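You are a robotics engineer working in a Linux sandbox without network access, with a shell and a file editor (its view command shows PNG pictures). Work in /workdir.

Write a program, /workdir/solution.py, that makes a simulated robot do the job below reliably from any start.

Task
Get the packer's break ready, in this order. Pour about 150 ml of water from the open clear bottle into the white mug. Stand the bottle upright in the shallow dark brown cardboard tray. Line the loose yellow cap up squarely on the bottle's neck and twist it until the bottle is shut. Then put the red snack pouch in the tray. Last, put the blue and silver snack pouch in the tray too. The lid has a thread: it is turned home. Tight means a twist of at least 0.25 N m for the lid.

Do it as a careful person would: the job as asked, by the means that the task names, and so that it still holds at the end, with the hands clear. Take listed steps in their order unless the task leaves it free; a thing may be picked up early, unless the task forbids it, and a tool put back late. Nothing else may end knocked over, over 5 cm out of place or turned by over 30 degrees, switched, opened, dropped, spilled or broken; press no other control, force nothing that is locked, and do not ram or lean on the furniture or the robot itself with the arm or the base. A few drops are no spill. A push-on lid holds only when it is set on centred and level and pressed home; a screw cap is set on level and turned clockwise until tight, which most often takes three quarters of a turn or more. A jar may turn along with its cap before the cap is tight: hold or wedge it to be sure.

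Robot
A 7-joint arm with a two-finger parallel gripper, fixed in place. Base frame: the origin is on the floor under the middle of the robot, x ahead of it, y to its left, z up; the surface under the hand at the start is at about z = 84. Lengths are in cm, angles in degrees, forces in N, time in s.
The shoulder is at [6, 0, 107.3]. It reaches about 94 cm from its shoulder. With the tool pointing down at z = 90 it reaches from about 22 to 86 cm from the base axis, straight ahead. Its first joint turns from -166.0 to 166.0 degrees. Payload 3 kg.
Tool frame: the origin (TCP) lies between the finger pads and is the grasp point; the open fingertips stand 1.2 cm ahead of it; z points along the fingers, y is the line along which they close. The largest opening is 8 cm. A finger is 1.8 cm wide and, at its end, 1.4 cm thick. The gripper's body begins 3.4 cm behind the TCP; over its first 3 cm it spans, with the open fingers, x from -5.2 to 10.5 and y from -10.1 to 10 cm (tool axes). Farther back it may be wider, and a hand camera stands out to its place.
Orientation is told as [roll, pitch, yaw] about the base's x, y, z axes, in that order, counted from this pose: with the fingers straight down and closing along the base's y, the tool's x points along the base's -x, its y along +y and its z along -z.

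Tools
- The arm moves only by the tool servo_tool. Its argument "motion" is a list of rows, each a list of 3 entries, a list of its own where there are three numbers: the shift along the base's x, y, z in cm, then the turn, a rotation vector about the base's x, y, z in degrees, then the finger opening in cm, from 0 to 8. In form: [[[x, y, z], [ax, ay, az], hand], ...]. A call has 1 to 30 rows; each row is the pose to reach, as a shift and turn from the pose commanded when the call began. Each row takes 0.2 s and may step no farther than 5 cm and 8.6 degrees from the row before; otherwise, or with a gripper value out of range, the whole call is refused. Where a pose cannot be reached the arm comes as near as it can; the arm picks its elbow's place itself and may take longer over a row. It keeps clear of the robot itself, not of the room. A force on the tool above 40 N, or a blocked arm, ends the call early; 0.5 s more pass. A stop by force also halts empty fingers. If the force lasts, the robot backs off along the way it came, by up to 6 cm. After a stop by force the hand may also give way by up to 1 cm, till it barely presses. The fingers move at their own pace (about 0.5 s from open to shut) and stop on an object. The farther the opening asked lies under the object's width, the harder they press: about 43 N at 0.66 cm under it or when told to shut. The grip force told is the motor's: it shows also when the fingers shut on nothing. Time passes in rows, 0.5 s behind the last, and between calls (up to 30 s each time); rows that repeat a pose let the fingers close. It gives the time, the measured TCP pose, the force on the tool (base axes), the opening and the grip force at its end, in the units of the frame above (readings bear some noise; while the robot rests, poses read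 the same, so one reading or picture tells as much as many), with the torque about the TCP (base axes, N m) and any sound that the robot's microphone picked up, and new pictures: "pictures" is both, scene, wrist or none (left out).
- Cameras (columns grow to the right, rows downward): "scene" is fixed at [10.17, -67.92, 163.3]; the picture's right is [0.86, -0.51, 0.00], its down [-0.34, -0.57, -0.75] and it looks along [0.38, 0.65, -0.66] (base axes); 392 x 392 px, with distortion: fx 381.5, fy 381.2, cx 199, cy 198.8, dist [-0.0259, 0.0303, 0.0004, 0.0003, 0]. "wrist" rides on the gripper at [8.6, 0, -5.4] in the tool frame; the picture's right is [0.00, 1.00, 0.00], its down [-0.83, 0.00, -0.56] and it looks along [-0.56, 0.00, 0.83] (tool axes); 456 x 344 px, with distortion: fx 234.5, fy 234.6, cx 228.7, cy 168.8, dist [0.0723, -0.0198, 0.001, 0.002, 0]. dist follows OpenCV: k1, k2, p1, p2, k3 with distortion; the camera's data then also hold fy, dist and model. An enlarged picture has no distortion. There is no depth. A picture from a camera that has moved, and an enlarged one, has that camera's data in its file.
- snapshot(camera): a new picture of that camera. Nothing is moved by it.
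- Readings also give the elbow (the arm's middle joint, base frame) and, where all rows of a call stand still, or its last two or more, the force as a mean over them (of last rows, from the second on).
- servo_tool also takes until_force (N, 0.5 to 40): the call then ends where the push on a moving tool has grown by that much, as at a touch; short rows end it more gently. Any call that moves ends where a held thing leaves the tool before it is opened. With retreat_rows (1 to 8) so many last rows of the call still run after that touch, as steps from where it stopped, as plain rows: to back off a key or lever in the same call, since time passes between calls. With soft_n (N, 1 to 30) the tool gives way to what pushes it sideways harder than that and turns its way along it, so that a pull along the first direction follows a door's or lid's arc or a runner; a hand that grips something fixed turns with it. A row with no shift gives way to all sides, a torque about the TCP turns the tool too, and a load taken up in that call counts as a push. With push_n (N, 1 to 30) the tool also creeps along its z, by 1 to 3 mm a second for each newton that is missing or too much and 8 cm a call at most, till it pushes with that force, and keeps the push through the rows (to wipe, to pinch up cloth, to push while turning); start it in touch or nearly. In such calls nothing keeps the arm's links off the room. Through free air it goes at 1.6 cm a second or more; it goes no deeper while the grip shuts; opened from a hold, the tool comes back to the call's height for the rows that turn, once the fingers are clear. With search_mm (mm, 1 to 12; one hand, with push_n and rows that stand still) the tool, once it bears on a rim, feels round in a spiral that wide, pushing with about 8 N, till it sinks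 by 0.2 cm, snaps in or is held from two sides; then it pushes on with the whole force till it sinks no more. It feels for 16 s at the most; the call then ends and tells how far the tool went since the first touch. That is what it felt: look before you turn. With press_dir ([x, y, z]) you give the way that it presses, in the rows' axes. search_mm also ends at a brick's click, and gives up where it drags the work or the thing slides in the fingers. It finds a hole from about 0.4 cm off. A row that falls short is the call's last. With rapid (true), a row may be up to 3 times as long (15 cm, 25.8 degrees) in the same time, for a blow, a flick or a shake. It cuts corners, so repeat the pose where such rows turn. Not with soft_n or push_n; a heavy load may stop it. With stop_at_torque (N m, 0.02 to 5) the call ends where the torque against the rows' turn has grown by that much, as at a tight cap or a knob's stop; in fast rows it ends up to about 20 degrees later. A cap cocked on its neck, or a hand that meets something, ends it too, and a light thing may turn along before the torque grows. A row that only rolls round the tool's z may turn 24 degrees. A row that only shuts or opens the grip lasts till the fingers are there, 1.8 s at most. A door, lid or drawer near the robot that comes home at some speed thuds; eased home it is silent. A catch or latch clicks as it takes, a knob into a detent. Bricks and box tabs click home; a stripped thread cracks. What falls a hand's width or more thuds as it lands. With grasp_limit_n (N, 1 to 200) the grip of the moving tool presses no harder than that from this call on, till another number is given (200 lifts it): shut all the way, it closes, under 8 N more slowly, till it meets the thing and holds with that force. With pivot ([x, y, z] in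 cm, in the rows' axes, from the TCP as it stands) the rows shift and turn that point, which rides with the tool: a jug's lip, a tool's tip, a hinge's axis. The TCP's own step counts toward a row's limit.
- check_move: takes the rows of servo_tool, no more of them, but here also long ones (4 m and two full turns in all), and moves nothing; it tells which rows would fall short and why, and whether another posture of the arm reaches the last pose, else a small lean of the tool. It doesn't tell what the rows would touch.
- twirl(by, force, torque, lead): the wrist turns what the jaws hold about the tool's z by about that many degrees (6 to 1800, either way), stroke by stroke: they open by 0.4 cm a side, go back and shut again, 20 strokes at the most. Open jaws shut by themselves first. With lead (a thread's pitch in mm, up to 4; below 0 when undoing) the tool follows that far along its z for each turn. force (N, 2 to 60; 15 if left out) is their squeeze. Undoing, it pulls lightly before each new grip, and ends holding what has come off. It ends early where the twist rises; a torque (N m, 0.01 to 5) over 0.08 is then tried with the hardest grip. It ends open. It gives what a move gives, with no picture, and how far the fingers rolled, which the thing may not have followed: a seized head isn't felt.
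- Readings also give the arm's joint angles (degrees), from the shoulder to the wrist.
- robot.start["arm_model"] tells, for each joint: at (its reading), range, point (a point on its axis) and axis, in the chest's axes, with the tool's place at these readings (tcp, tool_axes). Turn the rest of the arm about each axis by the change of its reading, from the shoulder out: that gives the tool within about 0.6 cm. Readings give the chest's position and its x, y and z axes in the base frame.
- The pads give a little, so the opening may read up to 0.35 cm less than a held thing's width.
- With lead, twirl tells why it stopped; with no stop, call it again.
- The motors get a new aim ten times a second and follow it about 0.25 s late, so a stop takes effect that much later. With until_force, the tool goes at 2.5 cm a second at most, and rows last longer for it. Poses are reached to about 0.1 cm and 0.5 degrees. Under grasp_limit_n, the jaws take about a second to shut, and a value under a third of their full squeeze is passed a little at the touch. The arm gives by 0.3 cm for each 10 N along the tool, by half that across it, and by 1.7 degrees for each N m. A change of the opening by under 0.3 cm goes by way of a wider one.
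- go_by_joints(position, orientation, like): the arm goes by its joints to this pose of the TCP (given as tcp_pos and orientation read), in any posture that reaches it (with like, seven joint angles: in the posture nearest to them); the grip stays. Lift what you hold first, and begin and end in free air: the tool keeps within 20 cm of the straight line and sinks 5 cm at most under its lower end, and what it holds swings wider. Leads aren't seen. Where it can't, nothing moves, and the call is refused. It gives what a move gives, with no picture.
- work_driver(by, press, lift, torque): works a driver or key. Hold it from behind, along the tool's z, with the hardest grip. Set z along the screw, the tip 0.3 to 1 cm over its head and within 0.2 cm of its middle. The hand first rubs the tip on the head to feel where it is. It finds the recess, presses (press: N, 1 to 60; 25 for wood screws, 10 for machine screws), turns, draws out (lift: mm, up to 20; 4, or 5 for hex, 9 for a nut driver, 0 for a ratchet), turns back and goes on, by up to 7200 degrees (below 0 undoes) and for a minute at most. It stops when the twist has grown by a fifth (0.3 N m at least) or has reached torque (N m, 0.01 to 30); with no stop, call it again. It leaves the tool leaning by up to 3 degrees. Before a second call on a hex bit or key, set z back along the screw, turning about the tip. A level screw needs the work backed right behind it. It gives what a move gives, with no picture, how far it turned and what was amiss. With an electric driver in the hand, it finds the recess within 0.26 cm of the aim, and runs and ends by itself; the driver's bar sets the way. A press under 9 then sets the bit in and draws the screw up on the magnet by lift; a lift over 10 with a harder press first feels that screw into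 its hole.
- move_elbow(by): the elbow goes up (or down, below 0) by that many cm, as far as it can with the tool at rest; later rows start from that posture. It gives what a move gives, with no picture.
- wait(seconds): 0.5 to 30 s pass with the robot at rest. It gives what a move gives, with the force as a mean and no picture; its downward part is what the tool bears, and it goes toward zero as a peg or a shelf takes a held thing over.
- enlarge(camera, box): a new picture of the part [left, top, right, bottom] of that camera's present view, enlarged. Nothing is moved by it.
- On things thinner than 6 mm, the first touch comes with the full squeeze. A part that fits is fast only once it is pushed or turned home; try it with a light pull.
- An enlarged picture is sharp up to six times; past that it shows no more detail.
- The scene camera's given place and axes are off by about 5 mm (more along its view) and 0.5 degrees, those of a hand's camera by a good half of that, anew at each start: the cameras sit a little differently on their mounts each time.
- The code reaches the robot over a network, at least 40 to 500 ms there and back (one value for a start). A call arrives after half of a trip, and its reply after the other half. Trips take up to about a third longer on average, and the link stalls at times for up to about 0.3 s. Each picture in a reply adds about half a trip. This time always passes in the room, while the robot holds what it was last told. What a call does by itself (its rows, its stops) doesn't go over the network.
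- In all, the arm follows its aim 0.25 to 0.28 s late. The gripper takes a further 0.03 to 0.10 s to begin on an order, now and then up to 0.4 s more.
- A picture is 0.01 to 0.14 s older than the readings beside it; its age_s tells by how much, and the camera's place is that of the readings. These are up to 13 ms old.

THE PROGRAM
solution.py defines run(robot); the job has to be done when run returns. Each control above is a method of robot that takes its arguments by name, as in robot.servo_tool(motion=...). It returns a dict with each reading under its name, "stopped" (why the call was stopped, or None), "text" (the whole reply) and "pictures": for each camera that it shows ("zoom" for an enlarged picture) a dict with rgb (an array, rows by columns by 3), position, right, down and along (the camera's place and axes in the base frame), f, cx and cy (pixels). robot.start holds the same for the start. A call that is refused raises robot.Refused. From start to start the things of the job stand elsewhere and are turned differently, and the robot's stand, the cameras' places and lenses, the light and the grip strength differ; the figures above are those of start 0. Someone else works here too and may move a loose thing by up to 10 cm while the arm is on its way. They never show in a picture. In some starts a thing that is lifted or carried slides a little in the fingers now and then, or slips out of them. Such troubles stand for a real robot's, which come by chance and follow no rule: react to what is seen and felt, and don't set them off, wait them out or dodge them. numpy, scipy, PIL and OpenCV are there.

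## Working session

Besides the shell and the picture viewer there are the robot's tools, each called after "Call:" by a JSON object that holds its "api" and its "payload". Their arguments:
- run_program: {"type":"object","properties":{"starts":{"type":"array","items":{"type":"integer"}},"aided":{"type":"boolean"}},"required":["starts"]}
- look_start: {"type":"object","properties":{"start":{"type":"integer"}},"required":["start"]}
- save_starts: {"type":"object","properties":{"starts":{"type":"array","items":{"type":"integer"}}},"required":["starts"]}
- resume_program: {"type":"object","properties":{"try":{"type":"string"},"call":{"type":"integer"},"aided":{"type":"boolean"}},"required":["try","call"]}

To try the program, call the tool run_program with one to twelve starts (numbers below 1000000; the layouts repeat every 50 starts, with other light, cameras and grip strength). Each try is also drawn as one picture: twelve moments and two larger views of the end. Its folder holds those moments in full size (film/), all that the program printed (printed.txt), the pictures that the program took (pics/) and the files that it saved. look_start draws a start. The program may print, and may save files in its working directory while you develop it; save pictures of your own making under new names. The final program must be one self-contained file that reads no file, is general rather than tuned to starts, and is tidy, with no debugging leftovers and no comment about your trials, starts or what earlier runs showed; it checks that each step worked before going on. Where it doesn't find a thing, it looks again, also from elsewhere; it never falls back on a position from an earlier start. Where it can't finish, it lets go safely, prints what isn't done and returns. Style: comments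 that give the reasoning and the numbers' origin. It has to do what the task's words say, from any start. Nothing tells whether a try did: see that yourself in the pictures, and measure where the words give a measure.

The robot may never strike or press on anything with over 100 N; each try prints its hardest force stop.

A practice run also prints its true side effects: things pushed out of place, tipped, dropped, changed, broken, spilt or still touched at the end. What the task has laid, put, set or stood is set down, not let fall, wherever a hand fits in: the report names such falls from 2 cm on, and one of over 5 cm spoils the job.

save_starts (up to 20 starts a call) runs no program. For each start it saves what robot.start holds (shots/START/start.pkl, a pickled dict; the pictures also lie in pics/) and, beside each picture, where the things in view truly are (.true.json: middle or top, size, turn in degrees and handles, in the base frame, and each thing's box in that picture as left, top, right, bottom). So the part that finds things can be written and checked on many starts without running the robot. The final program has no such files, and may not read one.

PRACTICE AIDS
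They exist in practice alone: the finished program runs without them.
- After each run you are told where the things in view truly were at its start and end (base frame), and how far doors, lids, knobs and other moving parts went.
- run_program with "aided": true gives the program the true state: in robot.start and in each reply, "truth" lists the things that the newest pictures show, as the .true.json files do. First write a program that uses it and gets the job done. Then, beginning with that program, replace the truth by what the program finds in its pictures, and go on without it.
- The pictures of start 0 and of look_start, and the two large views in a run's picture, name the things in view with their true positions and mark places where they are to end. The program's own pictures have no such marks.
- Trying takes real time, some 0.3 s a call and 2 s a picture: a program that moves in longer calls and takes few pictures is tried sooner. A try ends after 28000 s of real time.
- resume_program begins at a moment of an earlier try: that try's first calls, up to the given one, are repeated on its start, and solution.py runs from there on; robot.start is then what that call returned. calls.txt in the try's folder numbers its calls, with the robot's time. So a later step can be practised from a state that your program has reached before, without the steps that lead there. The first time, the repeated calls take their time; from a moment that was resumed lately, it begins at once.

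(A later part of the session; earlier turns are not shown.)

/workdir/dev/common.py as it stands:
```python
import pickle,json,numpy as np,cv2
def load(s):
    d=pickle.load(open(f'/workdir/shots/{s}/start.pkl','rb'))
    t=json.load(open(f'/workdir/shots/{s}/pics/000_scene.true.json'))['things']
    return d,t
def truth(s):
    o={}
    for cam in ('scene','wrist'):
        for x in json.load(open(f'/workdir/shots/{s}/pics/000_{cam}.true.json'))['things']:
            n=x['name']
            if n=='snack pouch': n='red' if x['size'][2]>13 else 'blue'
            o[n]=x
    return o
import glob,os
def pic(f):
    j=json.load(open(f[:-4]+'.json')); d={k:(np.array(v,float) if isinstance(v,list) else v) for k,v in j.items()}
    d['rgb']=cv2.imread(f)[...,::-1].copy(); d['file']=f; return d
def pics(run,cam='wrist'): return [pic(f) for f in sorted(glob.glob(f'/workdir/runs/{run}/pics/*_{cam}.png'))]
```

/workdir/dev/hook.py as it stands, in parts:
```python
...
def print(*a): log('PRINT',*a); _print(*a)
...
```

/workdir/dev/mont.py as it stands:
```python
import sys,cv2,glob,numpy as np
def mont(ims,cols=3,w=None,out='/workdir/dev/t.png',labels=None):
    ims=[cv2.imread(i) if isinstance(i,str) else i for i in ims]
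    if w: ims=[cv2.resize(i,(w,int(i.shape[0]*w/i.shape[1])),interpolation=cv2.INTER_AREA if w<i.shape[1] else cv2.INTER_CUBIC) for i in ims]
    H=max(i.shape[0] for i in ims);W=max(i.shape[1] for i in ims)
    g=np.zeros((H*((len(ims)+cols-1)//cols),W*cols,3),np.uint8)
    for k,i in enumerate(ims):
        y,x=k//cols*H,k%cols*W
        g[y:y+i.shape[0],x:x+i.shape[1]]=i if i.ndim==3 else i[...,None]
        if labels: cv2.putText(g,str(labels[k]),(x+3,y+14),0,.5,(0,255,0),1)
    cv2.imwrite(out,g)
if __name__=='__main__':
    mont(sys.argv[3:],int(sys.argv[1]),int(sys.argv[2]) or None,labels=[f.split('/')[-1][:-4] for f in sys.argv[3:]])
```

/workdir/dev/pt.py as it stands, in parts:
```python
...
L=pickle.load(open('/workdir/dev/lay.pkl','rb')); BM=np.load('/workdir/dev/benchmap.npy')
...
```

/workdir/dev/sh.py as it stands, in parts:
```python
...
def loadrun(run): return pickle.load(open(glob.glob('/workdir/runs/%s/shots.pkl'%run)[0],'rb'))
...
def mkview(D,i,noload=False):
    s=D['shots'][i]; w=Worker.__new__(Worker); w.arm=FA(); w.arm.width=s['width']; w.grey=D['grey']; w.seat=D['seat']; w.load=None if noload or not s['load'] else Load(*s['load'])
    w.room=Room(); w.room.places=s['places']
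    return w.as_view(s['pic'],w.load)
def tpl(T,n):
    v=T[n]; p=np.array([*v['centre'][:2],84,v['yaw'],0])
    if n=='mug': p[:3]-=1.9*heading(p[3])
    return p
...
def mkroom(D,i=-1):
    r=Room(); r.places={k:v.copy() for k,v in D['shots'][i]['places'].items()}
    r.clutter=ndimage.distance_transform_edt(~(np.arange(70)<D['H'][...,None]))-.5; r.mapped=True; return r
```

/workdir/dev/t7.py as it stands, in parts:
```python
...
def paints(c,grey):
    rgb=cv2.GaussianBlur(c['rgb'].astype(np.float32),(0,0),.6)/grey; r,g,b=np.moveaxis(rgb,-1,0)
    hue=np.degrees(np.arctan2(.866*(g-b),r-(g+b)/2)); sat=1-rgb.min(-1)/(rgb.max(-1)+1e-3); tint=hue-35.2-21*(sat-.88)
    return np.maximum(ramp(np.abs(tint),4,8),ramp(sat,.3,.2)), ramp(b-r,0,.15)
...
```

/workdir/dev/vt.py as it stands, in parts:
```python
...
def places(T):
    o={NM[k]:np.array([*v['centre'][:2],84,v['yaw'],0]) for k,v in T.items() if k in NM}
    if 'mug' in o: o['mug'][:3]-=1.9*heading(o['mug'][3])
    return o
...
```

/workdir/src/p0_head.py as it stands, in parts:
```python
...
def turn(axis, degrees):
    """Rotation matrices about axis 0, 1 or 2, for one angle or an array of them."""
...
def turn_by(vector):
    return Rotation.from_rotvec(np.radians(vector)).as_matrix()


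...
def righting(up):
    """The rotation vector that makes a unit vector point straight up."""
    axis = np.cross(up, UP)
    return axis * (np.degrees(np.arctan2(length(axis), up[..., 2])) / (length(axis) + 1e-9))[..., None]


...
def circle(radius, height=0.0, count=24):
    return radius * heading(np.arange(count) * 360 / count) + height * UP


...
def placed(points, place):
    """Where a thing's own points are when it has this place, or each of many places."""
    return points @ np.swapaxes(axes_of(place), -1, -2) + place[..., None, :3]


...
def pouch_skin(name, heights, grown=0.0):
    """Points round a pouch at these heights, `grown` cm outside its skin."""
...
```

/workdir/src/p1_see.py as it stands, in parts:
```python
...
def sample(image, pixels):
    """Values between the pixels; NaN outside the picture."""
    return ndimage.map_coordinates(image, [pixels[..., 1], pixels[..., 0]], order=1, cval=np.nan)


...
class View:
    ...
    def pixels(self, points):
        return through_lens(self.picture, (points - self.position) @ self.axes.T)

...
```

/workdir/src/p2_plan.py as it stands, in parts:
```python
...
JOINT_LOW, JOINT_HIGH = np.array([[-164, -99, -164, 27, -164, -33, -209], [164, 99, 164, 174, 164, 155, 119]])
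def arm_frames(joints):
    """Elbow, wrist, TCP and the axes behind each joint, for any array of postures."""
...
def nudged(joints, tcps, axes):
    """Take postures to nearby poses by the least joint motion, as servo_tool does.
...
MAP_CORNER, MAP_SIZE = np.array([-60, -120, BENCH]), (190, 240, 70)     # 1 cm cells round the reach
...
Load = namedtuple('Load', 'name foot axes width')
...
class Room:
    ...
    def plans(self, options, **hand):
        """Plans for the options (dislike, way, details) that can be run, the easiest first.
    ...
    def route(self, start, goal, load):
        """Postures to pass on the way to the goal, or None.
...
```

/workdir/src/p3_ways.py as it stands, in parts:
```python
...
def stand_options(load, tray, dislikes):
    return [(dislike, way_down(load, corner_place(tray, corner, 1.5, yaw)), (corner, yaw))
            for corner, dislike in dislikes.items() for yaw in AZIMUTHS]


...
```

```bash
cd /workdir; cat runs/020*/log.txt | cut -c1-170
```

```text
dict_keys(['bottle', 'mug', 'red', 'tray', 'blue', 'cap'])
CONFIG -80 3 21 mom 0 0 swing 0.50
  th 0.06 t0 0.04 F [ 1.  0. 21.] [-0. -0.  2.] T [-0.02, 0.04, 0.01] ang 2.7 rel 95 w 3.08 b [ 0.3  -0.41] t 3 dz 0.91 row 7:
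  th 0.10 t0 -0.04 F [ 1.  1. 20.] [-1. -1.  2.] T [-0.07, 0.11, 0.03] ang 3.4 rel 97 w 3.08 b [ 0.27 -0.31] t 3 dz 0.89 row 8:
  th 0.15 t0 0.00 F [ 1.  1. 21.] [-0.  0.  1.] T [-0.02, 0.01, 0.01] ang 6.2 rel 100 w 3.08 b [ 0.3  -0.41] t 3 dz 0.87 row 14
  th 0.20 t0 0.01 F [ 0.  1. 21.] [-0.  0.  0.] T [0.02, 0.0, 0.02] ang 7.9 rel 103 w 3.08 b [ 0.37 -0.28] t 3 dz 0.85 row 18
  th 0.24 t0 -0.02 F [ 1.  0. 20.] [ 2.  2. 21.] T [-0.17, 0.04, 0.19] ang 11.9 rel 105 w 3.08 b [ 0.37 -0.28] t 2 dz 0.90 
CONFIG -40 3 21 mom 0 0 swing 1.00
  th 0.24 t0 -0.03 F [ 0.  1. 21.] [-1. -1.  3.] T [-0.06, 0.03, -0.01] ang 2.7 rel 105 w 3.07 b [0.39 0.03] t 3 dz 0.96 row 4:
  th 0.28 t0 0.00 F [ 0.  1. 21.] [-1. -0.  1.] T [0.01, -0.01, 0.01] ang 4.9 rel 107 w 3.07 b [0.49 0.05] t 3 dz 0.92 row 7:
  th 0.32 t0 -0.04 F [ 0.  1. 20.] [ 1.  2. 19.] T [0.11, -0.12, 0.21] ang 7.9 rel 108 w 3.07 b [0.49 0.05] t 2 dz 0.95 
CONFIG 0 3 21 mom 0 0 swing 1.00
  th 0.24 t0 0.00 F [-1.  0. 22.] [-1.  3. 20.] T [0.0, -0.08, 0.18] ang 7.4 rel 108 w 3.07 b [0.26 0.44] t 2 dz 0.96 
CONFIG -120 3 21 mom 0 0 swing 1.00
  th 0.24 t0 -0.01 F [ 1.  0. 21.] [ 2.  0. 21.] T [-0.09, -0.12, 0.12] ang 7.7 rel 108 w 3.08 b [ 0.21 -0.57] t 3 dz 0.93 
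CONFIG -60 1.50 21 mom 0 0 swing 1.00
  th 0.24 t0 0.04 F [ 1.  1. 21.] [0. 0. 0.] T [0.01, -0.04, 0.0] ang 6.0 rel 107 w 3.09 b [ 0.19 -0.15] t 1 dz 1.01 row 8:
  th 0.28 t0 0.01 F [ 2.  2. 21.] [0. 1. 1.] T [0.01, -0.03, 0.0] ang 7.5 rel 108 w 3.09 b [ 0.16 -0.06] t 1 dz 0.96 row 8:
  th 0.32 t0 -0.07 F [-0. -1. 22.] [-0.  0. 22.] T [-0.08, -0.15, 0.16] ang 7.7 rel 108 w 3.09 b [ 0.38 -0.1 ] t 0 dz 0.92 
CONFIG -60 3 21 mom 3 0 swing 1.00
  th 0.24 t0 0.01 F [ 1.  0. 20.] [ 2.  2. 21.] T [-0.02, -0.04, 0.19] ang 7.9 rel 108 w 3.07 b [0.74 0.05] t 2 dz 1.02 
CONFIG -20 3 21 mom 3 0 swing 1.00
  th 0.24 t0 0.02 F [ 1. -0. 20.] [ 1. -0. 21.] T [-0.05, -0.12, 0.16] ang 7.4 rel 108 w 3.08 b [0.85 0.53] t 0 dz 0.86 
CONFIG -60 3 21 mom 8 0 swing 1.00
  th 0.24 t0 -0.03 F [-0. -1. 22.] [ 0. -0.  2.] T [0.04, 0.05, 0.05] ang 3.3 rel 107 w 3.07 b [1.5  0.51] t 5 dz 0.93 row 5:
  th 0.28 t0 -0.04 F [ 0. -1. 20.] [ 0. -2. 20.] T [-0.19, 0.06, 0.09] ang 7.7 rel 107 w 3.07 b [1.44 0.38] t 5 dz 0.92 
CONFIG -60 7 21 mom 0 0 swing 1.00
  th 0.24 t0 0.04 F [ 0.  2. 21.] [ 1.  2. 19.] T [0.2, -0.15, 0.13] ang 8.0 rel 108 w 3.08 b [ 0.96 -0.57] t 8 dz 0.93 
CONFIG -60 3 26 mom 0 0 swing 1.00
  th 0.28 t0 -0.02 F [ 0.  1. 25.] [ 1.  1. 24.] T [-0.05, -0.17, 0.1] ang 7.9 rel 108 w 3.07 b [ 0.36 -0.14] t 3 dz 0.86 
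CONFIG -60 3 21 mom 0 0 swing 6
  th 0.28 t0 0.08 F [ 1.  3. 20.] [ 2.  2. 21.] T [-0.09, -0.08, 0.18] ang 11.5 rel 108 w 3.10 b [ 0.58 -0.15] t 3 dz 0.85 
air 0.10 None
air 0.10 None
air 0.07 None
air 0.07 None
air 0.05 None
air 0.05 None
air 0.03 None
air 0.03 None
air 0.02 None
air 0.02 None
```

```bash
cd /workdir
cat dev/top.py; python3 dev/top.py 13 7 21 15 8 1
```

```text
from pt import *
from mont import mont
def top(r,k=3.4,q=None):
    xs=np.arange(110,-15,-1/k); ys=np.arange(-55,70,1/k)[::-1]+(20 if r.places['tray'][1]>20 else -10)
    G=np.stack(np.meshgrid(xs,ys,indexing='ij'),-1); H=(r.clutter<0).sum(2)
    h=ndimage.map_coordinates(H,np.moveaxis(G-MAP_CORNER[:2],-1,0),order=0); o=cv2.applyColorMap((h*5).astype(np.uint8),cv2.COLORMAP_TURBO); o[h==0]=30
    for n,c in dict(bottle=(255,255,0),mug=(255,255,255),tray=(60,100,160),cap=(0,255,255),red=(0,0,255),blue=(255,100,0)).items():
        if n in r.places:
            P=r.places[n]; o[block_distance((np.dstack([G,np.full(G.shape[:2],85)])-P[:3])@turn(2,P[3]),BLOCKS[n])<.1]=c
            if n in('red','blue'): o[block_distance((np.dstack([G,np.full(G.shape[:2],94.5)])-P[:3])@turn(2,P[3]),BLOCKS[n])<-.4]=255
    o[abs(length(G-[6,0])-80)<.15]=90; o[length(G-[6,0])<9]=150
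    return o
if __name__=='__main__': S=list(map(int,sys.argv[1:])); mont([top(room_of(s)) for s in S],3,labels=S)
```

View /workdir/dev/t.png

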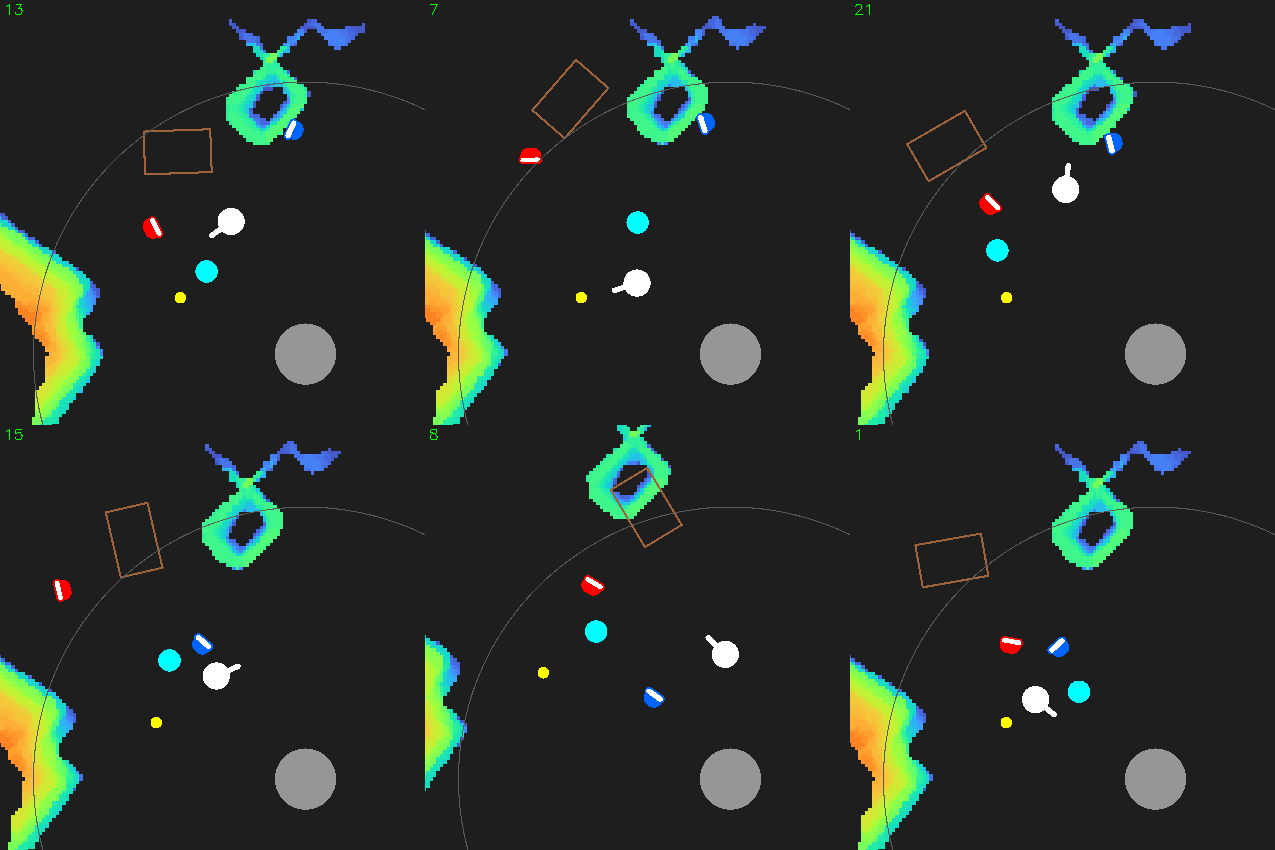

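```bash
cd /workdir && grep -n -B14 "seat_cap" runs/019_start2/log.txt | cut -c1-170; grep -B5 "seat_cap" runs/019_start0/log.txt | cut -c1-170;  grep -B6 "seat_cap" runs/019_start10/log.txt | cut -c1-170; grep -E " go\(" runs/019_start0/log.txt | head -12 | cut -c1-120; grep -h seat\  runs/019*/log.txt | grep -o "seat .*"
```

```text
45-<0.79 #30>  266   still_there(cap) -> True [22.54 43.89 84.    0.    0.  ] ERR -0.06 0.09 0 
46-<0.74 #31>  270   still_there(cap) -> True [22.63 43.89 84.    0.    0.  ] ERR 0.03 0.09 0 
47-<0.78 #32>  271   still_there(cap) -> True [22.6  43.81 84.    0.    0.  ] ERR 0.00 0.01 0 
48-  280  take(cap,f) -> None w3.05 sq27 foot[22.6  43.86 96.13] cap[22.6, 43.9, 96.8] y-45 t0 
49-  286  go([19]) -> Plan(2.5 (30,70) q[ -24   82  109   96 -103   83 -138])  
50-<1.68 #33>  287  still_there(bottle) -> True [71.45 43.71 84.4   0.    0.  ] ERR 0.05 -0.09 0 
51-<1.48 #34>  288  still_there(bottle) -> True [71.4  43.68 84.4   0.    0.  ] ERR -0.00 -0.12 0 
52-  288   check_hold([0.87 0.5  0.  ]) -> None w3.05 sq27 foot[ 66.5   40.89 107.07] cap[66.5, 40.9, 107.8] y30 t0 
53-  294   set_down(2) -> 105.66 w3.05 sq27 foot[ 71.49  43.56 105.66] cap[71.5, 43.6, 106.3] y30 t0 
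54-  298   set_down(2) -> 105.64 w3.05 sq27 foot[ 71.51  43.59 105.64] cap[71.5, 43.6, 106.3] y30 t0 
55-  303   set_down(2) -> 105.64 w3.05 sq27 foot[ 71.47  43.88 105.64] cap[71.5, 43.9, 106.3] y30 t0 
56-  308   set_down(2) -> 105.62 w3.05 sq27 foot[ 71.13  43.69 105.62] cap[71.1, 43.7, 106.3] y30 t0 
57-  313   set_down(2) -> 105.63 w3.05 sq27 foot[ 71.45  43.46 105.63] cap[71.5, 43.5, 106.3] y30 t0 
58-  319   set_down(2) -> 105.00 w3.05 sq27 foot[ 71.37  43.77 105.  ] cap[71.4, 43.8, 105.7] y30 t0 
59:  319  seat_cap(30) -> None  
  400  go([14]) -> Plan(3.1 (-15,45) q[ -40   31   48   87  -44   44 -142])  
<1.70 #40>  401  still_there(bottle) -> True [88.55 -5.1  84.4   0.    0.  ] ERR -0.05 -0.10 0 
<1.61 #41>  403  still_there(bottle) -> True [88.6 -5.1 84.4  0.   0. ] ERR -0.00 -0.10 0 
  403   check_hold([ 0.97 -0.26  0.  ]) -> None w3.07 sq43 foot[ 83.24  -3.64 107.19] cap[83.2, -3.6, 107.9] y0 t0 
  411   set_down(2) -> 105.00 w3.07 sq42 foot[ 88.57  -5.11 105.  ] cap[88.6, -5.1, 105.7] y0 t0 
  411  seat_cap(-15) -> None  
  295  go([45]) -> Plan(1.8 (0,70) q[  81   10  -39  106  -24   43 -122])  
<1.54 #31>  296  still_there(bottle) -> True [63.51 43.37 84.4   0.    0.  ] ERR 0.11 0.07 0 
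<1.55 #32>  298  still_there(bottle) -> True [63.41 43.36 84.4   0.    0.  ] ERR 0.01 0.06 0 
  298   check_hold([1. 0. 0.]) -> None w3.07 sq20 foot[ 57.94  43.45 107.13] cap[57.9, 43.4, 107.8] y0 t0 
  303   set_down(2) -> 105.63 w3.07 sq20 foot[ 63.43  43.37 105.63] cap[63.4, 43.4, 106.3] y0 t1 
  309   set_down(2) -> 105.03 w3.07 sq20 foot[ 63.52  43.33 105.03] cap[63.5, 43.3, 105.7] y-1 t0 
  309  seat_cap(0) -> None  
   83   go([52]) -> Plan(0.6 (bottle:180/90,-120) q[104  59 -96 136 -26  90 -71])  
  101   go([157]) -> Plan(1.0 None q[ 70  42 -74 121 -58  64 -53])  
  107  go([41]) -> Plan(1.3 (-90,1) q[  75   51 -106  145  -81   31  -40])  
  229   go([75]) -> Plan(1.2 None q[113  60 -87 135 -43  47 -59])  
  231  go([60]) -> None  cpu7
  262  go([22]) -> Plan(0.8 -105 q[ 119   58 -111  155  -40   71  -68])  
  282  go([102]) -> Plan(0.3 None q[  14   43  -13   62  -20   55 -121])  
  289  go([361]) -> Plan(0.3 None q[ 28 -42 -22 139 -44  98 -62])  
  294   go([50]) -> Plan(0.4 (bottle:180/90,-105) q[ 50 -10 -24 142 -62 121 -38])  
  314   go([75]) -> Plan(1.2 None q[113  60 -87 135 -43  47 -59])  
  343  go([59]) -> Plan(8.7 ((-1,1),-15) q[  32   40  -45   78 -150   17   -1])  cpu5
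  366   go([103]) -> Plan(0.5 None q[  10   38  -17   59   -7   54 -148])  
seat [ 0.06 -0.16 -0.31 -0.25]
seat [ 0.1  -0.03  0.14  0.08]
seat [-0.08 -0.16  0.6   0.47]
seat [ 0.1   0.17 -0.17  0.12]
```

```bash
cd /workdir && sed -n '/screw_cap() -> None/,$p' runs/019_start2/log.txt | grep -vE "go\(.*None q" | cut -c1-170
```

```text
  753 screw_cap() -> None  
<tra 0.81 #80>  757  inspect(tray) -> False [ 66.96  48.78  84.   -35.97   0.  ] ERR -0.14 -0.02 0 
<red 0.84 #82>  762  inspect(red) -> False [52.53 61.22 84.   95.27  0.  ] ERR -0.17 0.12 -5 
  777   go([27]) -> Plan(6.7 (red:90/55,0) q[ 113   33  -62   99  -30   35 -101])  
<0.83 #83><0.83 #83>  778   still_there(red) -> True [52.53 61.22 84.   95.08  0.  ] ERR -0.17 0.12 -5 
<0.86 #84><0.83 #84>  782   still_there(red) -> True [52.6 61.2 84.  94.5  0. ] ERR -0.10 0.10 -6 
<0.73 #85><0.79 #85>  783   still_there(red) -> True [52.6  61.2  84.   94.12  0.  ] ERR -0.10 0.10 -6 
  789  take(red,f) -> None w5.95 sq10 foot[52.48 61.36 95.98] red[52.5, 61.3, 103.1] y102 t0 cpu11
  802  go([104]) -> Plan(6.6 [66.15 49.37 84.4  54.03  0.  ] q[ 77  52 -51  60 -17  70 -96])  
  802  still_there(tray) -> True [ 66.96  48.78  84.   -35.97   0.  ] ERR -0.14 -0.02 0 
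  808  set_down(10) -> 84.63 w5.88 sq10 foot[66.18 49.31 84.63] red[66.0, 49.1, 91.6] y64 t3 
<red 0.61 #90>  825  inspect(red) -> False [65.91 48.8  84.4  62.21  0.  ] ERR 0.01 0.10 -1 cpu7
<tra 0.78 #92>  832  inspect(tray) -> False [ 66.91  48.8   84.   144.58   0.  ] ERR -0.19 -0.00 0 
  832 stow(red,blue) -> None  cpu32
<tra 0.78 #94>  837  inspect(tray) -> False [ 66.94  48.74  84.   144.42   0.  ] ERR -0.16 -0.06 0 
<blu 1.24 #96>  844  inspect(blue) -> False [ 61.58  -6.53  84.   288.27   0.  ] ERR -0.02 -0.13 -1 
  857   go([30]) -> Plan(4.4 (blue:-90/38,0) q[-119   57  110  143  -62   37 -170])  
<1.41 #97><1.28 #97>  858   still_there(blue) -> True [ 61.56  -6.51  84.   287.99   0.  ] ERR -0.04 -0.11 -2 
<1.22 #98><1.26 #98>  861   still_there(blue) -> True [ 61.56  -6.51  84.   287.81   0.  ] ERR -0.04 -0.11 -2 
<1.13 #99><1.19 #99>  863   still_there(blue) -> True [ 61.59  -6.51  84.   286.51   0.  ] ERR -0.01 -0.11 -3 
  869  take(blue,f) -> None w6.09 sq10 foot[61.74 -6.55 96.06] blue[61.7, -6.4, 101.6] y-70 t0 cpu3
  877  go([27]) -> Plan(6.6 [ 60.37  49.87  84.4  249.42   0.  ] q[ 39  27  15  82 -48  66 -89])  
<0.57 #100>  877  still_there(tray) -> False [ 66.94  48.74  84.   144.42   0.  ] ERR -0.16 -0.06 0 
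PRINT Trouble: the tray has been moved
  885  go([109]) -> Plan(0.0 165 q[  9   8  -4 106 -35  83 -60])  
  894  set_down(19.96) -> 84.01 w5.84 sq10 foot[61.58 -6.67 84.01] blue[61.4, -6.6, 89.8] y169 t7 
  898 let_go() -> None  
<cap 0.61 #102>  904 inspect(bottle) -> False [70.72 42.64 84.4   0.    0.  ] ERR 0.02 -0.26 0 
<red 0.60 #104>  908 inspect(red) -> False [65.94 48.43 84.4  67.84  0.  ] ERR 0.04 -0.27 3 cpu4
<tra 0.77 #106>  916  inspect(tray) -> False [ 66.95  48.74  84.   -35.45   0.  ] ERR -0.15 -0.06 0 
<blu 1.24 #108>  924  inspect(blue) -> False [ 61.09  -6.54  84.   166.92   0.  ] ERR 0.09 -0.04 0 
  930   go([30]) -> Plan(3.5 (blue:-90/38,0) q[  9  10   1 103 -35  85 -58])  
<1.34 #109><1.27 #109>  931   still_there(blue) -> True [ 61.1   -6.53  84.   167.2    0.  ] ERR 0.10 -0.03 1 
<1.20 #110><1.24 #110>  934   still_there(blue) -> True [ 61.18  -6.52  84.   168.78   0.  ] ERR 0.18 -0.02 2 
<1.12 #111><1.22 #111>  936   still_there(blue) -> True [ 61.11  -6.5   84.   165.74   0.  ] ERR 0.11 0.00 0 
  942  take(blue,f) -> None w6.04 sq10 foot[61.19 -6.67 96.05] blue[61.2, -6.7, 101.6] y166 t0 
  949  go([31]) -> Plan(6.2 [  60.38   49.86   84.4  -110.45    0.  ] q[ 39  27  15  83 -48  66 -89])  
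<0.62 #112>  949  still_there(tray) -> False [ 66.95  48.74  84.   -35.45   0.  ] ERR -0.15 -0.06 0 
PRINT Trouble: the tray has been moved
  955  go([112]) -> Plan(0.0 165 q[ 11   8  -5 107 -35  83 -60])  
  964  set_down(20.03) -> 84.30 w5.98 sq10 foot[61.11 -6.51 84.3 ] blue[61.0, -6.6, 89.7] y162 t4 
  968 let_go() -> None  
<cap 0.60 #114>  974 inspect(bottle) -> False [70.74 42.64 84.4   0.    0.  ] ERR 0.04 -0.26 0 
<red 0.61 #118>  985 inspect(red) -> False [65.71 48.81 84.4  60.84  0.  ] ERR -0.19 0.11 -3 cpu6
<tra 0.78 #120>  994  inspect(tray) -> False [ 66.92  48.76  84.   144.77   0.  ] ERR -0.18 -0.04 0 
<blu 1.24 #122> 1000  inspect(blue) -> False [ 60.64  -6.59  84.   159.96   0.  ] ERR 0.04 0.01 -4 
 1007   go([30]) -> Plan(3.9 (blue:-90/38,0) q[ 23  13 -15  99 -30  88 -56])  
<1.34 #123><1.26 #123> 1008   still_there(blue) -> True [ 60.65  -6.59  84.   160.15   0.  ] ERR 0.05 0.01 -3 
<1.19 #124><1.25 #124> 1011   still_there(blue) -> True [ 60.65  -6.59  84.   160.43   0.  ] ERR 0.05 0.01 -3 
<1.07 #125><1.23 #125> 1013   still_there(blue) -> True [ 60.61  -6.59  84.   159.84   0.  ] ERR 0.01 0.01 -4 
 1019  take(blue,f) -> None w6.07 sq10 foot[60.65 -6.67 96.05] blue[60.8, -6.7, 101.6] y164 t0 
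 1024  go([28]) -> Plan(6.9 [ 60.34  49.86  84.4  264.77   0.  ] q[  38   22   13   92  -46   51 -101])  
<0.71 #126> 1024  still_there(tray) -> True [ 66.94  48.76  84.   143.99   0.  ] ERR -0.16 -0.04 -1 
 1031  set_down(10) -> 84.40 w5.95 sq11 foot[60.26 49.83 84.4 ] blue[60.2, 49.8, 90.1] y-91 t4 
<blu 1.21 #128> 1039  inspect(blue) -> False [ 60.07  49.52  84.4  268.24   0.  ] ERR -0.13 0.02 0 
<tra 0.67 #130> 1045  inspect(tray) -> False [ 66.96  48.79  84.   144.03   0.  ] ERR -0.14 -0.01 0 
 1045 stow(blue) -> None  cpu8
PRINT The break is ready.
```

```bash
cd /workdir/dev && cat > t16.py <<'E'
from sh import *
D=loadrun('019_start0'); r=mkroom(D,22); load=Load(*D['shots'][22]['load'])
P=r.plans(stand_options(load,r.places['tray'],{(1, 1):5.56,(1, -1):5.14,(-1, 1):5.24}),load=load)
q=np.array([113,60,-87,135,-43,47,-59.])
print(arm_frames(q)[2],arm_frames(q)[3][6][:,2])
for p in P[:14]:
    J=np.linspace(q,p.joints,11); _,_,t,f=arm_frames(J); up=f[6]@load.axes[:,2]
    for part in (.25,.5,.75,1): J,m=nudged(J,t,turn_by(part*righting(up))@f[6])
    print('%.1f'%p.cost,p.details,p.joints.round(),r.route(q,p.joints,load) is not None,np.degrees(np.arccos(up[:,2].clip(-1,1))).round(),'lim',((J<JOINT_LOW)|(J>JOINT_HIGH)).any(0)*1,'jump',abs(np.diff(J,axis=0)).max().round(),t[:,2].round()[::2])
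E
python3 t16.py
```

```text
[ 56.95  11.25 105.89] [ 0.51 -0.86 -0.  ]
7.0 ((1, -1), np.int64(60)) [  6.  39. -19.  78. 110.  76.  64.] False [ 1. 22. 43. 61. 74. 80. 76. 64. 46. 24.  0.] lim [0 1 0 1 0 1 0] jump 77.0 [106.  95.  85.  83.  93. 114.]
7.1 ((1, -1), np.int64(75)) [-22.  52.  23.  58.  75.  77.  72.] False [ 1. 17. 34. 50. 62. 69. 67. 58. 42. 22.  0.] lim [0 1 0 1 0 0 0] jump 81.0 [106.  90.  76.  72.  86. 114.]
7.1 ((-1, 1), np.int64(30)) [-39.  40.  45.  82. 104.  29.  43.] False [ 1. 18. 38. 56. 71. 80. 79. 68. 50. 26.  0.] lim [0 0 0 0 0 0 0] jump 66.0 [106.  84.  70.  72.  88. 114.]
7.3 ((1, -1), np.int64(60)) [ 29.  52. -57.  80. 134.  91.  72.] False [ 1. 26. 50. 70. 84. 88. 81. 66. 46. 24.  0.] lim [0 0 0 1 0 1 0] jump 74.0 [106. 100.  92.  90.  97. 114.]
7.3 ((-1, 1), np.int64(45)) [  9.  40. -30.  79. 120.  70.  64.] False [ 1. 24. 46. 66. 80. 86. 82. 69. 49. 26.  0.] lim [0 0 0 1 0 0 0] jump 68.0 [106.  96.  87.  86.  95. 114.]
7.4 ((-1, 1), np.int64(30)) [ 12.  34. -26.  86. 128.  52.  56.] False [ 1. 24. 48. 68. 84. 92. 88. 74. 53. 28.  0.] lim [0 0 0 1 0 1 0] jump 108.0 [106.  95.  87.  87.  96. 114.]
7.4 ((-1, 1), np.int64(15)) [-47.  51.  65.  76. 140.  10.  -6.] False [ 1. 19. 39. 59. 76. 87. 87. 75. 55. 29.  0.] lim [0 0 0 0 0 0 0] jump 62.0 [106.  80.  65.  67.  86. 114.]
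7.5 ((1, -1), np.int64(75)) [-40.  67.  66.  61.  36.  61.  81.] False [ 1. 11. 24. 38. 50. 58. 59. 53. 40. 22.  0.] lim [0 1 0 1 0 0 0] jump 62.0 [106.  83.  64.  60.  79. 114.]
7.5 ((1, -1), np.int64(45)) [-30.  37.  38.  86.  98.  40.  51.] False [ 1. 18. 37. 54. 68. 75. 74. 64. 47. 25.  0.] lim [0 1 0 1 0 1 0] jump 57.0 [106.  86.  72.  73.  88. 114.]
7.5 ((-1, 1), np.int64(15)) [-50.  58.  72.  74. 145.   6. -19.] False [ 1. 18. 38. 58. 76. 87. 88. 77. 56. 29.  0.] lim [0 1 0 0 0 0 0] jump 56.0 [106.  79.  62.  64.  84. 114.]
7.6 ((-1, 1), np.int64(60)) [  5.  51. -35.  64. 119.  88.  72.] False [ 1. 24. 47. 66. 79. 84. 79. 65. 46. 23.  0.] lim [0 0 0 0 0 0 0] jump 87.0 [106.  98.  89.  86.  94. 114.]
7.6 ((1, -1), np.int64(45)) [-48.  53.  69.  86.  75.  23.  52.] False [ 1. 15. 31. 47. 61. 69. 70. 62. 46. 25.  0.] lim [0 1 0 1 0 0 0] jump 63.0 [106.  80.  63.  63.  82. 114.]
7.8 ((-1, 1), np.int64(15)) [-50.  63.  76.  71. 151.   4. -31.] False [ 1. 18. 38. 58. 76. 88. 89. 78. 57. 30.  0.] lim [0 1 0 1 0 0 0] jump 72.0 [106.  78.  60.  62.  82. 114.]
7.8 ((-1, 1), np.int64(45)) [ 26.  52. -59.  81. 138.  82.  72.] False [ 1. 27. 52. 73. 88. 92. 86. 70. 49. 25.  0.] lim [0 0 0 0 0 1 0] jump 80.0 [106. 100.  93.  91.  98. 114.]
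```

```bash
cd /workdir/dev && cat > t17.py <<'E'
from pt import *
import collections
print(collections.Counter(tuple(L[s]['cap'].round()) for s in L))
for s in (13,7,21,8): print(s,L[s]['cap'],L[s]['blue'],'rel carton',(L[s]['blue'][:3]-[79.9,18.4,84])@turn(2,-45))
for run in ('019_start10','019_start2'):
    H=pickle.load(open('/workdir/runs/%s/shots.pkl'%run,'rb'))['H']
    G=np.stack(np.meshgrid(np.arange(-13,14),np.arange(-11,-3),0,indexing='xy'),-1)[:,:,0]@turn(2,-45).T+[79.9,18.4,0]
    print(ndimage.map_coordinates(H,np.moveaxis(G[...,:2]-MAP_CORNER[:2],-1,0),order=0))
E
python3 t17.py
```

```text
Counter({(np.float64(23.0), np.float64(44.0), np.float64(84.0), np.float64(-45.0)): 11, (np.float64(30.0), np.float64(44.0), np.float64(84.0), np.float64(-45.0)): 3, (np.float64(19.0), np.float64(47.0), np.float64(84.0), np.float64(-45.0)): 3, (np.float64(16.0), np.float64(44.0), np.float64(84.0), np.float64(-45.0)): 3, (np.float64(26.0), np.float64(40.0), np.float64(84.0), np.float64(-45.0)): 2, (np.float64(26.0), np.float64(47.0), np.float64(84.0), np.float64(-45.0)): 2, (np.float64(42.0), np.float64(15.0), np.float64(84.0), np.float64(-90.0)): 2, (np.float64(47.0), np.float64(10.0), np.float64(84.0), np.float64(-90.0)): 1, (np.float64(42.0), np.float64(20.0), np.float64(84.0), np.float64(-90.0)): 1, (np.float64(22.0), np.float64(51.0), np.float64(84.0), np.float64(-45.0)): 1, (np.float64(42.0), np.float64(40.0), np.float64(84.0), np.float64(-90.0)): 1, (np.float64(37.0), np.float64(55.0), np.float64(84.0), np.float64(-45.0)): 1, (np.float64(19.0), np.float64(40.0), np.float64(84.0), np.float64(-45.0)): 1, (np.float64(23.0), np.float64(37.0), np.float64(84.0), np.float64(-45.0)): 1, (np.float64(5.0), np.float64(37.0), np.float64(84.0), np.float64(0.0)): 1, (np.float64(8.0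), np.float64(51.0), np.float64(84.0), np.float64(-45.0)): 1, (np.float64(25.0), np.float64(39.0), np.float64(84.0), np.float64(-45.0)): 1, (np.float64(37.0), np.float64(8.0), np.float64(84.0), np.float64(-45.0)): 1, (np.float64(1.0), np.float64(51.0), np.float64(84.0), np.float64(-45.0)): 1, (np.float64(15.0), np.float64(37.0), np.float64(84.0), np.float64(0.0)): 1, (np.float64(29.0), np.float64(43.0), np.float64(84.0), np.float64(-45.0)): 1})
13 [ 22.6  36.8  84.  -45. ] [ 71.6   3.2  84.  155. ] rel carton [  4.9 -16.6   0. ]
7 [ 22.6  43.9  84.  -45. ] [  74.    7.   84. -162.] rel carton [  3.9 -12.2   0. ]
21 [ 22.6  43.8  84.  -45. ] [  68.1   12.1   84.  -166. ] rel carton [ -3.9 -12.8   0. ]
8 [ 37.3  55.1  84.  -45. ] [29.7 23.  84.  55. ] rel carton [-38.7 -32.2   0. ]
[[ 0  0  0  0  0  0  0  0  0  0  0  0  0  0  0  0  0  0  0  0  0  0  0  0  0  0  0]
 [ 0  0  0  0  0  0  0  0  0  0  0  0  0  0  0  0  0  0  0  0  0  0  0  0  0  0  0]
 [ 0  0  0  0  0  0 21  0 20 20  0  0  0 20  0  0 20  0 20  0  0  0  0  0  0  0  0]
 [ 0  0  0  0  0 21 21 21 21 21 21 20 21 21 21 21 21 21 21 21  0 19  0  0  0  0  0]
 [ 0  0  0  0 17 21 21 21 21 21 20 20 21 21 21 21 21 21 21 20 20 19 19  0  0  0  0]
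 [ 0  0  0 18 18 16 20 21 10  7  7  7  7  7 21  8 19 21  9  9 18 18 20  0  0  0  0]
 [ 0  0 20 20 18 16 13 10  8  5  7  7  7  7  0  8  8  9  9  0 18 20 20 20  0  0  0]
 [ 0 19 20 20 20 16 15  0  8  5  5  0  7  0  0  0  8  0  0  0 14 20 20 20  0  0  0]]
[[ 0  0  0  0  0  0  0  0  0  0  0  0  0  0  0  0  0  0  0  0  0  0  0  0  0  0  0]
 [ 0  0  0  0  0  0  0  0  0  0  0  0  0  0  0  0  0  0  0  0  0  0  0  0  0  0  0]
 [ 0  0  0  0  0 20 20  0 21 20  0  0  0 20  0 21 21  0 20 19  0  0  0  0  0  0  0]
 [ 0  0  0  0  0 21 21 21 21 21 21 20 21 21 21 21 21 21 20 20 20 20  0  0  0  0  0]
 [ 0  0  0 19 17 20 21 21 21 21  7  7 21 21 19 21 21 20 20 20 20 20 19  0  0  0  0]
 [ 0  0 20 19 19 16 12 21 11  8  8  8  8 17 19  8 19 20 18 18 19 19 20 19  0  0  0]
 [ 0 20 20 20 19 16 11 10 10  0  8  8  7  8  8  9  9  9 18  5 19 19 20 20  0  0  0]
 [ 0  0 20 20 19 16 15  6  7  0  0  0  7  0  0  0  0  0  0  5 14 20 20 20  0  0  0]]
```

```bash
cd /workdir && python3 dev/sh.py 019_start2 4 "red or cream" 89 90 103 104
```

```text
(no output)
```

View /workdir/dev/t.png

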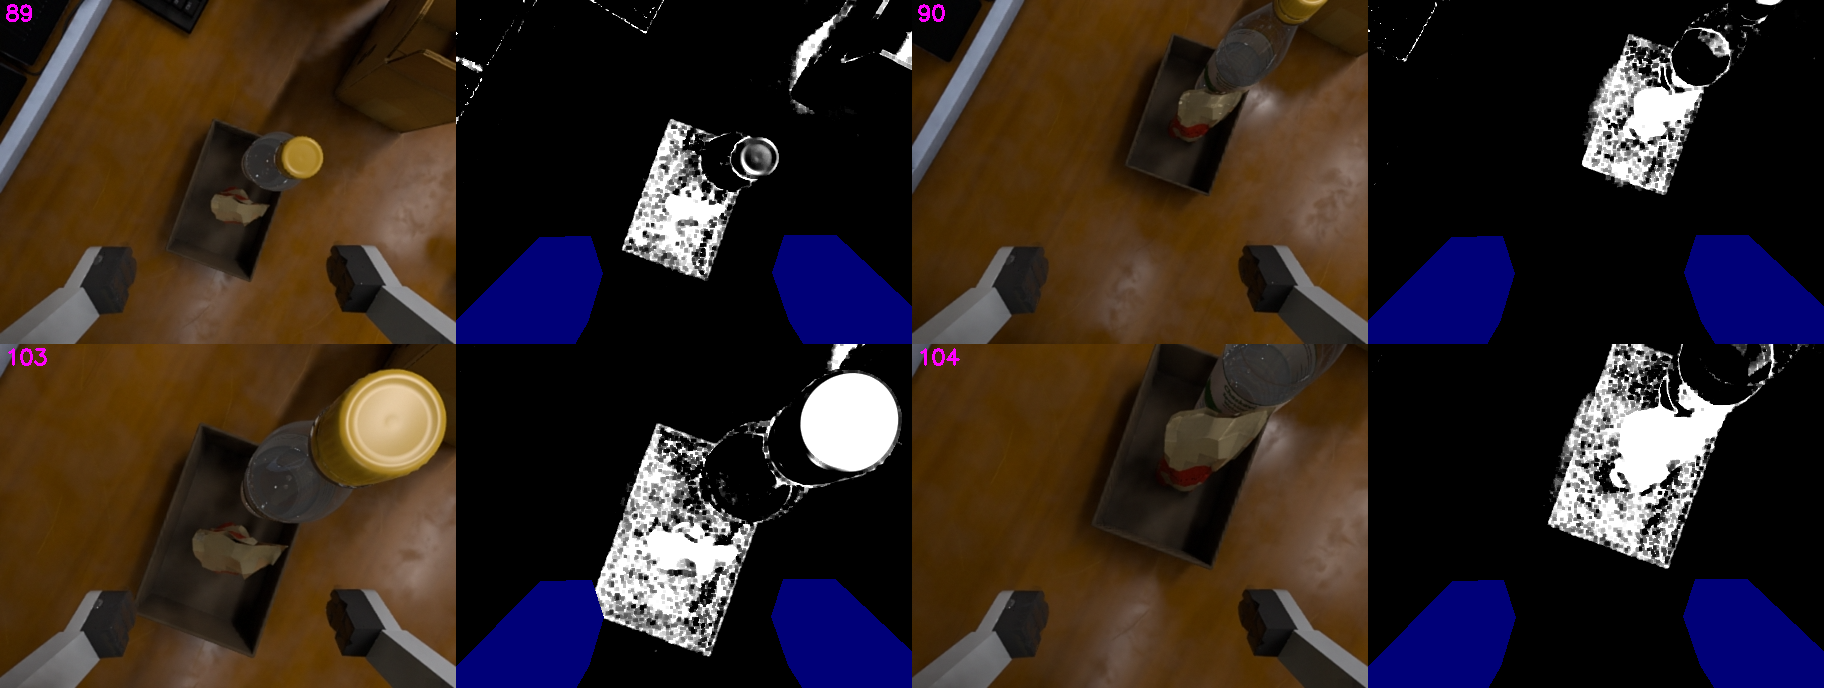

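```bash
cd /workdir/dev && cat t14.py; cat vt.py; cat > t18.py <<'E'
from sh import *
for run in ['019_start2','019_start30','019_start0','019_start10','017_start30']:
    D=loadrun(run); A=[];B=[]
    for i,s in enumerate(D['shots']):
        if 'red' not in s['T'] or 'tray' not in s['T'] or s['load'] or s['T']['red']['tilt']>5: continue
        v=mkview(D,i); val=v.rgb.max(-1); ch=val-v.rgb.min(-1); gb=v.rgb[...,1]-v.rgb[...,2]
        for pts,O in ((placed(pouch_skin('red',(11,12),-.6),tpl(s['T'],'red')),A),(placed(circle(4,5),tpl(s['T'],'tray')),B)):
            px=v.pixels(pts); p=sample(v.paints['red or cream'],px); ok=p>.5
            if ok.sum()>5: O.append([np.median(sample(x,px)[ok]) for x in (val,ch,gb)])
    print(run,'cream',np.percentile(A,[0,10,50],axis=0).T.ravel(),'card',np.percentile(B,[50,90],axis=0).T.ravel() if B else '')
E
python3 t18.py
```

```text
from sh import *
import vt,time
def e(n,p,t,V):
    if p is None: return 'none'
    d=p-t; m=180 if n=='tray' else 360
    return '%5.2f %5.2f %4d t%d (%.2f)'%(d[0],d[1],0 if n in('cap','bottle') else (d[3]+m/2)%m-m/2,p[4],fit(sorted(V,key=lambda v:length(v.position[:2]-p[:2]))[:5],LOOKS[n],p)[1])
for s in [0,16,19,32,34]:
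    arc,close,sc,T=vt.data(s)
    for n in sys.argv[1:]:
        t=time.time(); V=[v for k,v in close if k==n]
        print(s,n,e(n,locate(arc,n,place_at([31,0,84]),100),T[n],arc),'%.0fs'%(time.time()-t),'|',e(n,locate(V,n,T[n]+[1,1,0,0,0],12),T[n],V))
import sys,time,pickle; sys.path.insert(0,'/workdir/dev')
from common import *
from mont import mont
exec(open('/workdir/src/p0_head.py').read()+open('/workdir/src/p1_see.py').read())
np.set_printoptions(precision=2,suppress=True,linewidth=170)
NM={'water bottle':'bottle','mug':'mug','card tray':'tray','lid':'cap','red':'red','blue':'blue'}
def places(T):
    o={NM[k]:np.array([*v['centre'][:2],84,v['yaw'],0]) for k,v in T.items() if k in NM}
    if 'mug' in o: o['mug'][:3]-=1.9*heading(o['mug'][3])
    return o
def wview(p,grey,seat,w=8):
    v=View(p,grey,seat); A=np.array([p['right'],p['down'],p['along']]); R=A.T@CAMERA_AXES; t=p['position']-R@CAMERA_AT
    for f in finger_corners(w): v.hide(f@R.T+t)
    return v
def data(s):
    D=pickle.load(open(f'/workdir/runs/012_start{s}/survey.pkl','rb')); g=grey_of(D['arc']); seat=camera_seat(D['arc']); gs=grey_of(D['scene'][:1])
    return [wview(p,g,seat) for p in D['arc']],[(NM[n],wview(p,g,seat)) for n,p,_ in D['close']],[View(p,gs) for p in D['scene']],places(D['close'][-1][2])
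def err(n,F,t):
    p,s=F[0]
    if p is None: return '  none'
    e=p-t; m=180 if n=='tray' else 360; oth=max([x[1] for x in F if x[0] is None or length(x[0][:2]-t[:2])>4])
    return '%5.2f %5.2f %4d (%.2f/%.2f)'%(e[0],e[1],0 if n in('cap','bottle') else (e[3]+m/2)%m-m/2,s,oth)
if __name__=='__main__':
  DD={s:data(s) for s in [0,16,19,32,34]}
  for n in sys.argv[1:] or LOOKS:
    for s,(arc,close,sc,T) in DD.items():
        t=time.time(); print(n,'%2d'%s,err(n,locate(arc,n,np.array([40,25,84.]),80),T[n]),'%.0fs'%(time.time()-t),'|',' | '.join(err(n,locate([v],n,T[n][:3],12),T[n]) for k,v in close if k==n), '| sc '+err(n,locate([sc[2+(n=='tray')]],n,T[n][:3],12),T[n]) if n in('mug','tray') else '| 2: '+err(n,locate([v for k,v in close if k==n],n,T[n][:3],12),T[n]))
019_start2 cream [0.94 1.01 1.22 0.33 0.37 0.47 0.22 0.26 0.31] card [0.53 0.64 0.2  0.25 0.11 0.13]
019_start30 cream [1.04 1.21 1.35 0.38 0.44 0.47 0.25 0.28 0.31] card [0.64 1.39 0.24 0.49 0.13 0.33]
019_start0 cream [1.59 1.71 1.73 0.48 0.53 0.54 0.33 0.35 0.36] card [0.61 0.69 0.19 0.22 0.1  0.11]
019_start10 cream [0.91 0.96 1.23 0.42 0.43 0.48 0.25 0.25 0.3 ] card [0.58 0.7  0.21 0.24 0.11 0.13]
017_start30 cream [1.13 1.23 1.35 0.42 0.45 0.48 0.28 0.3  0.31] card [0.68 0.71 0.26 0.27 0.14 0.14]
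```

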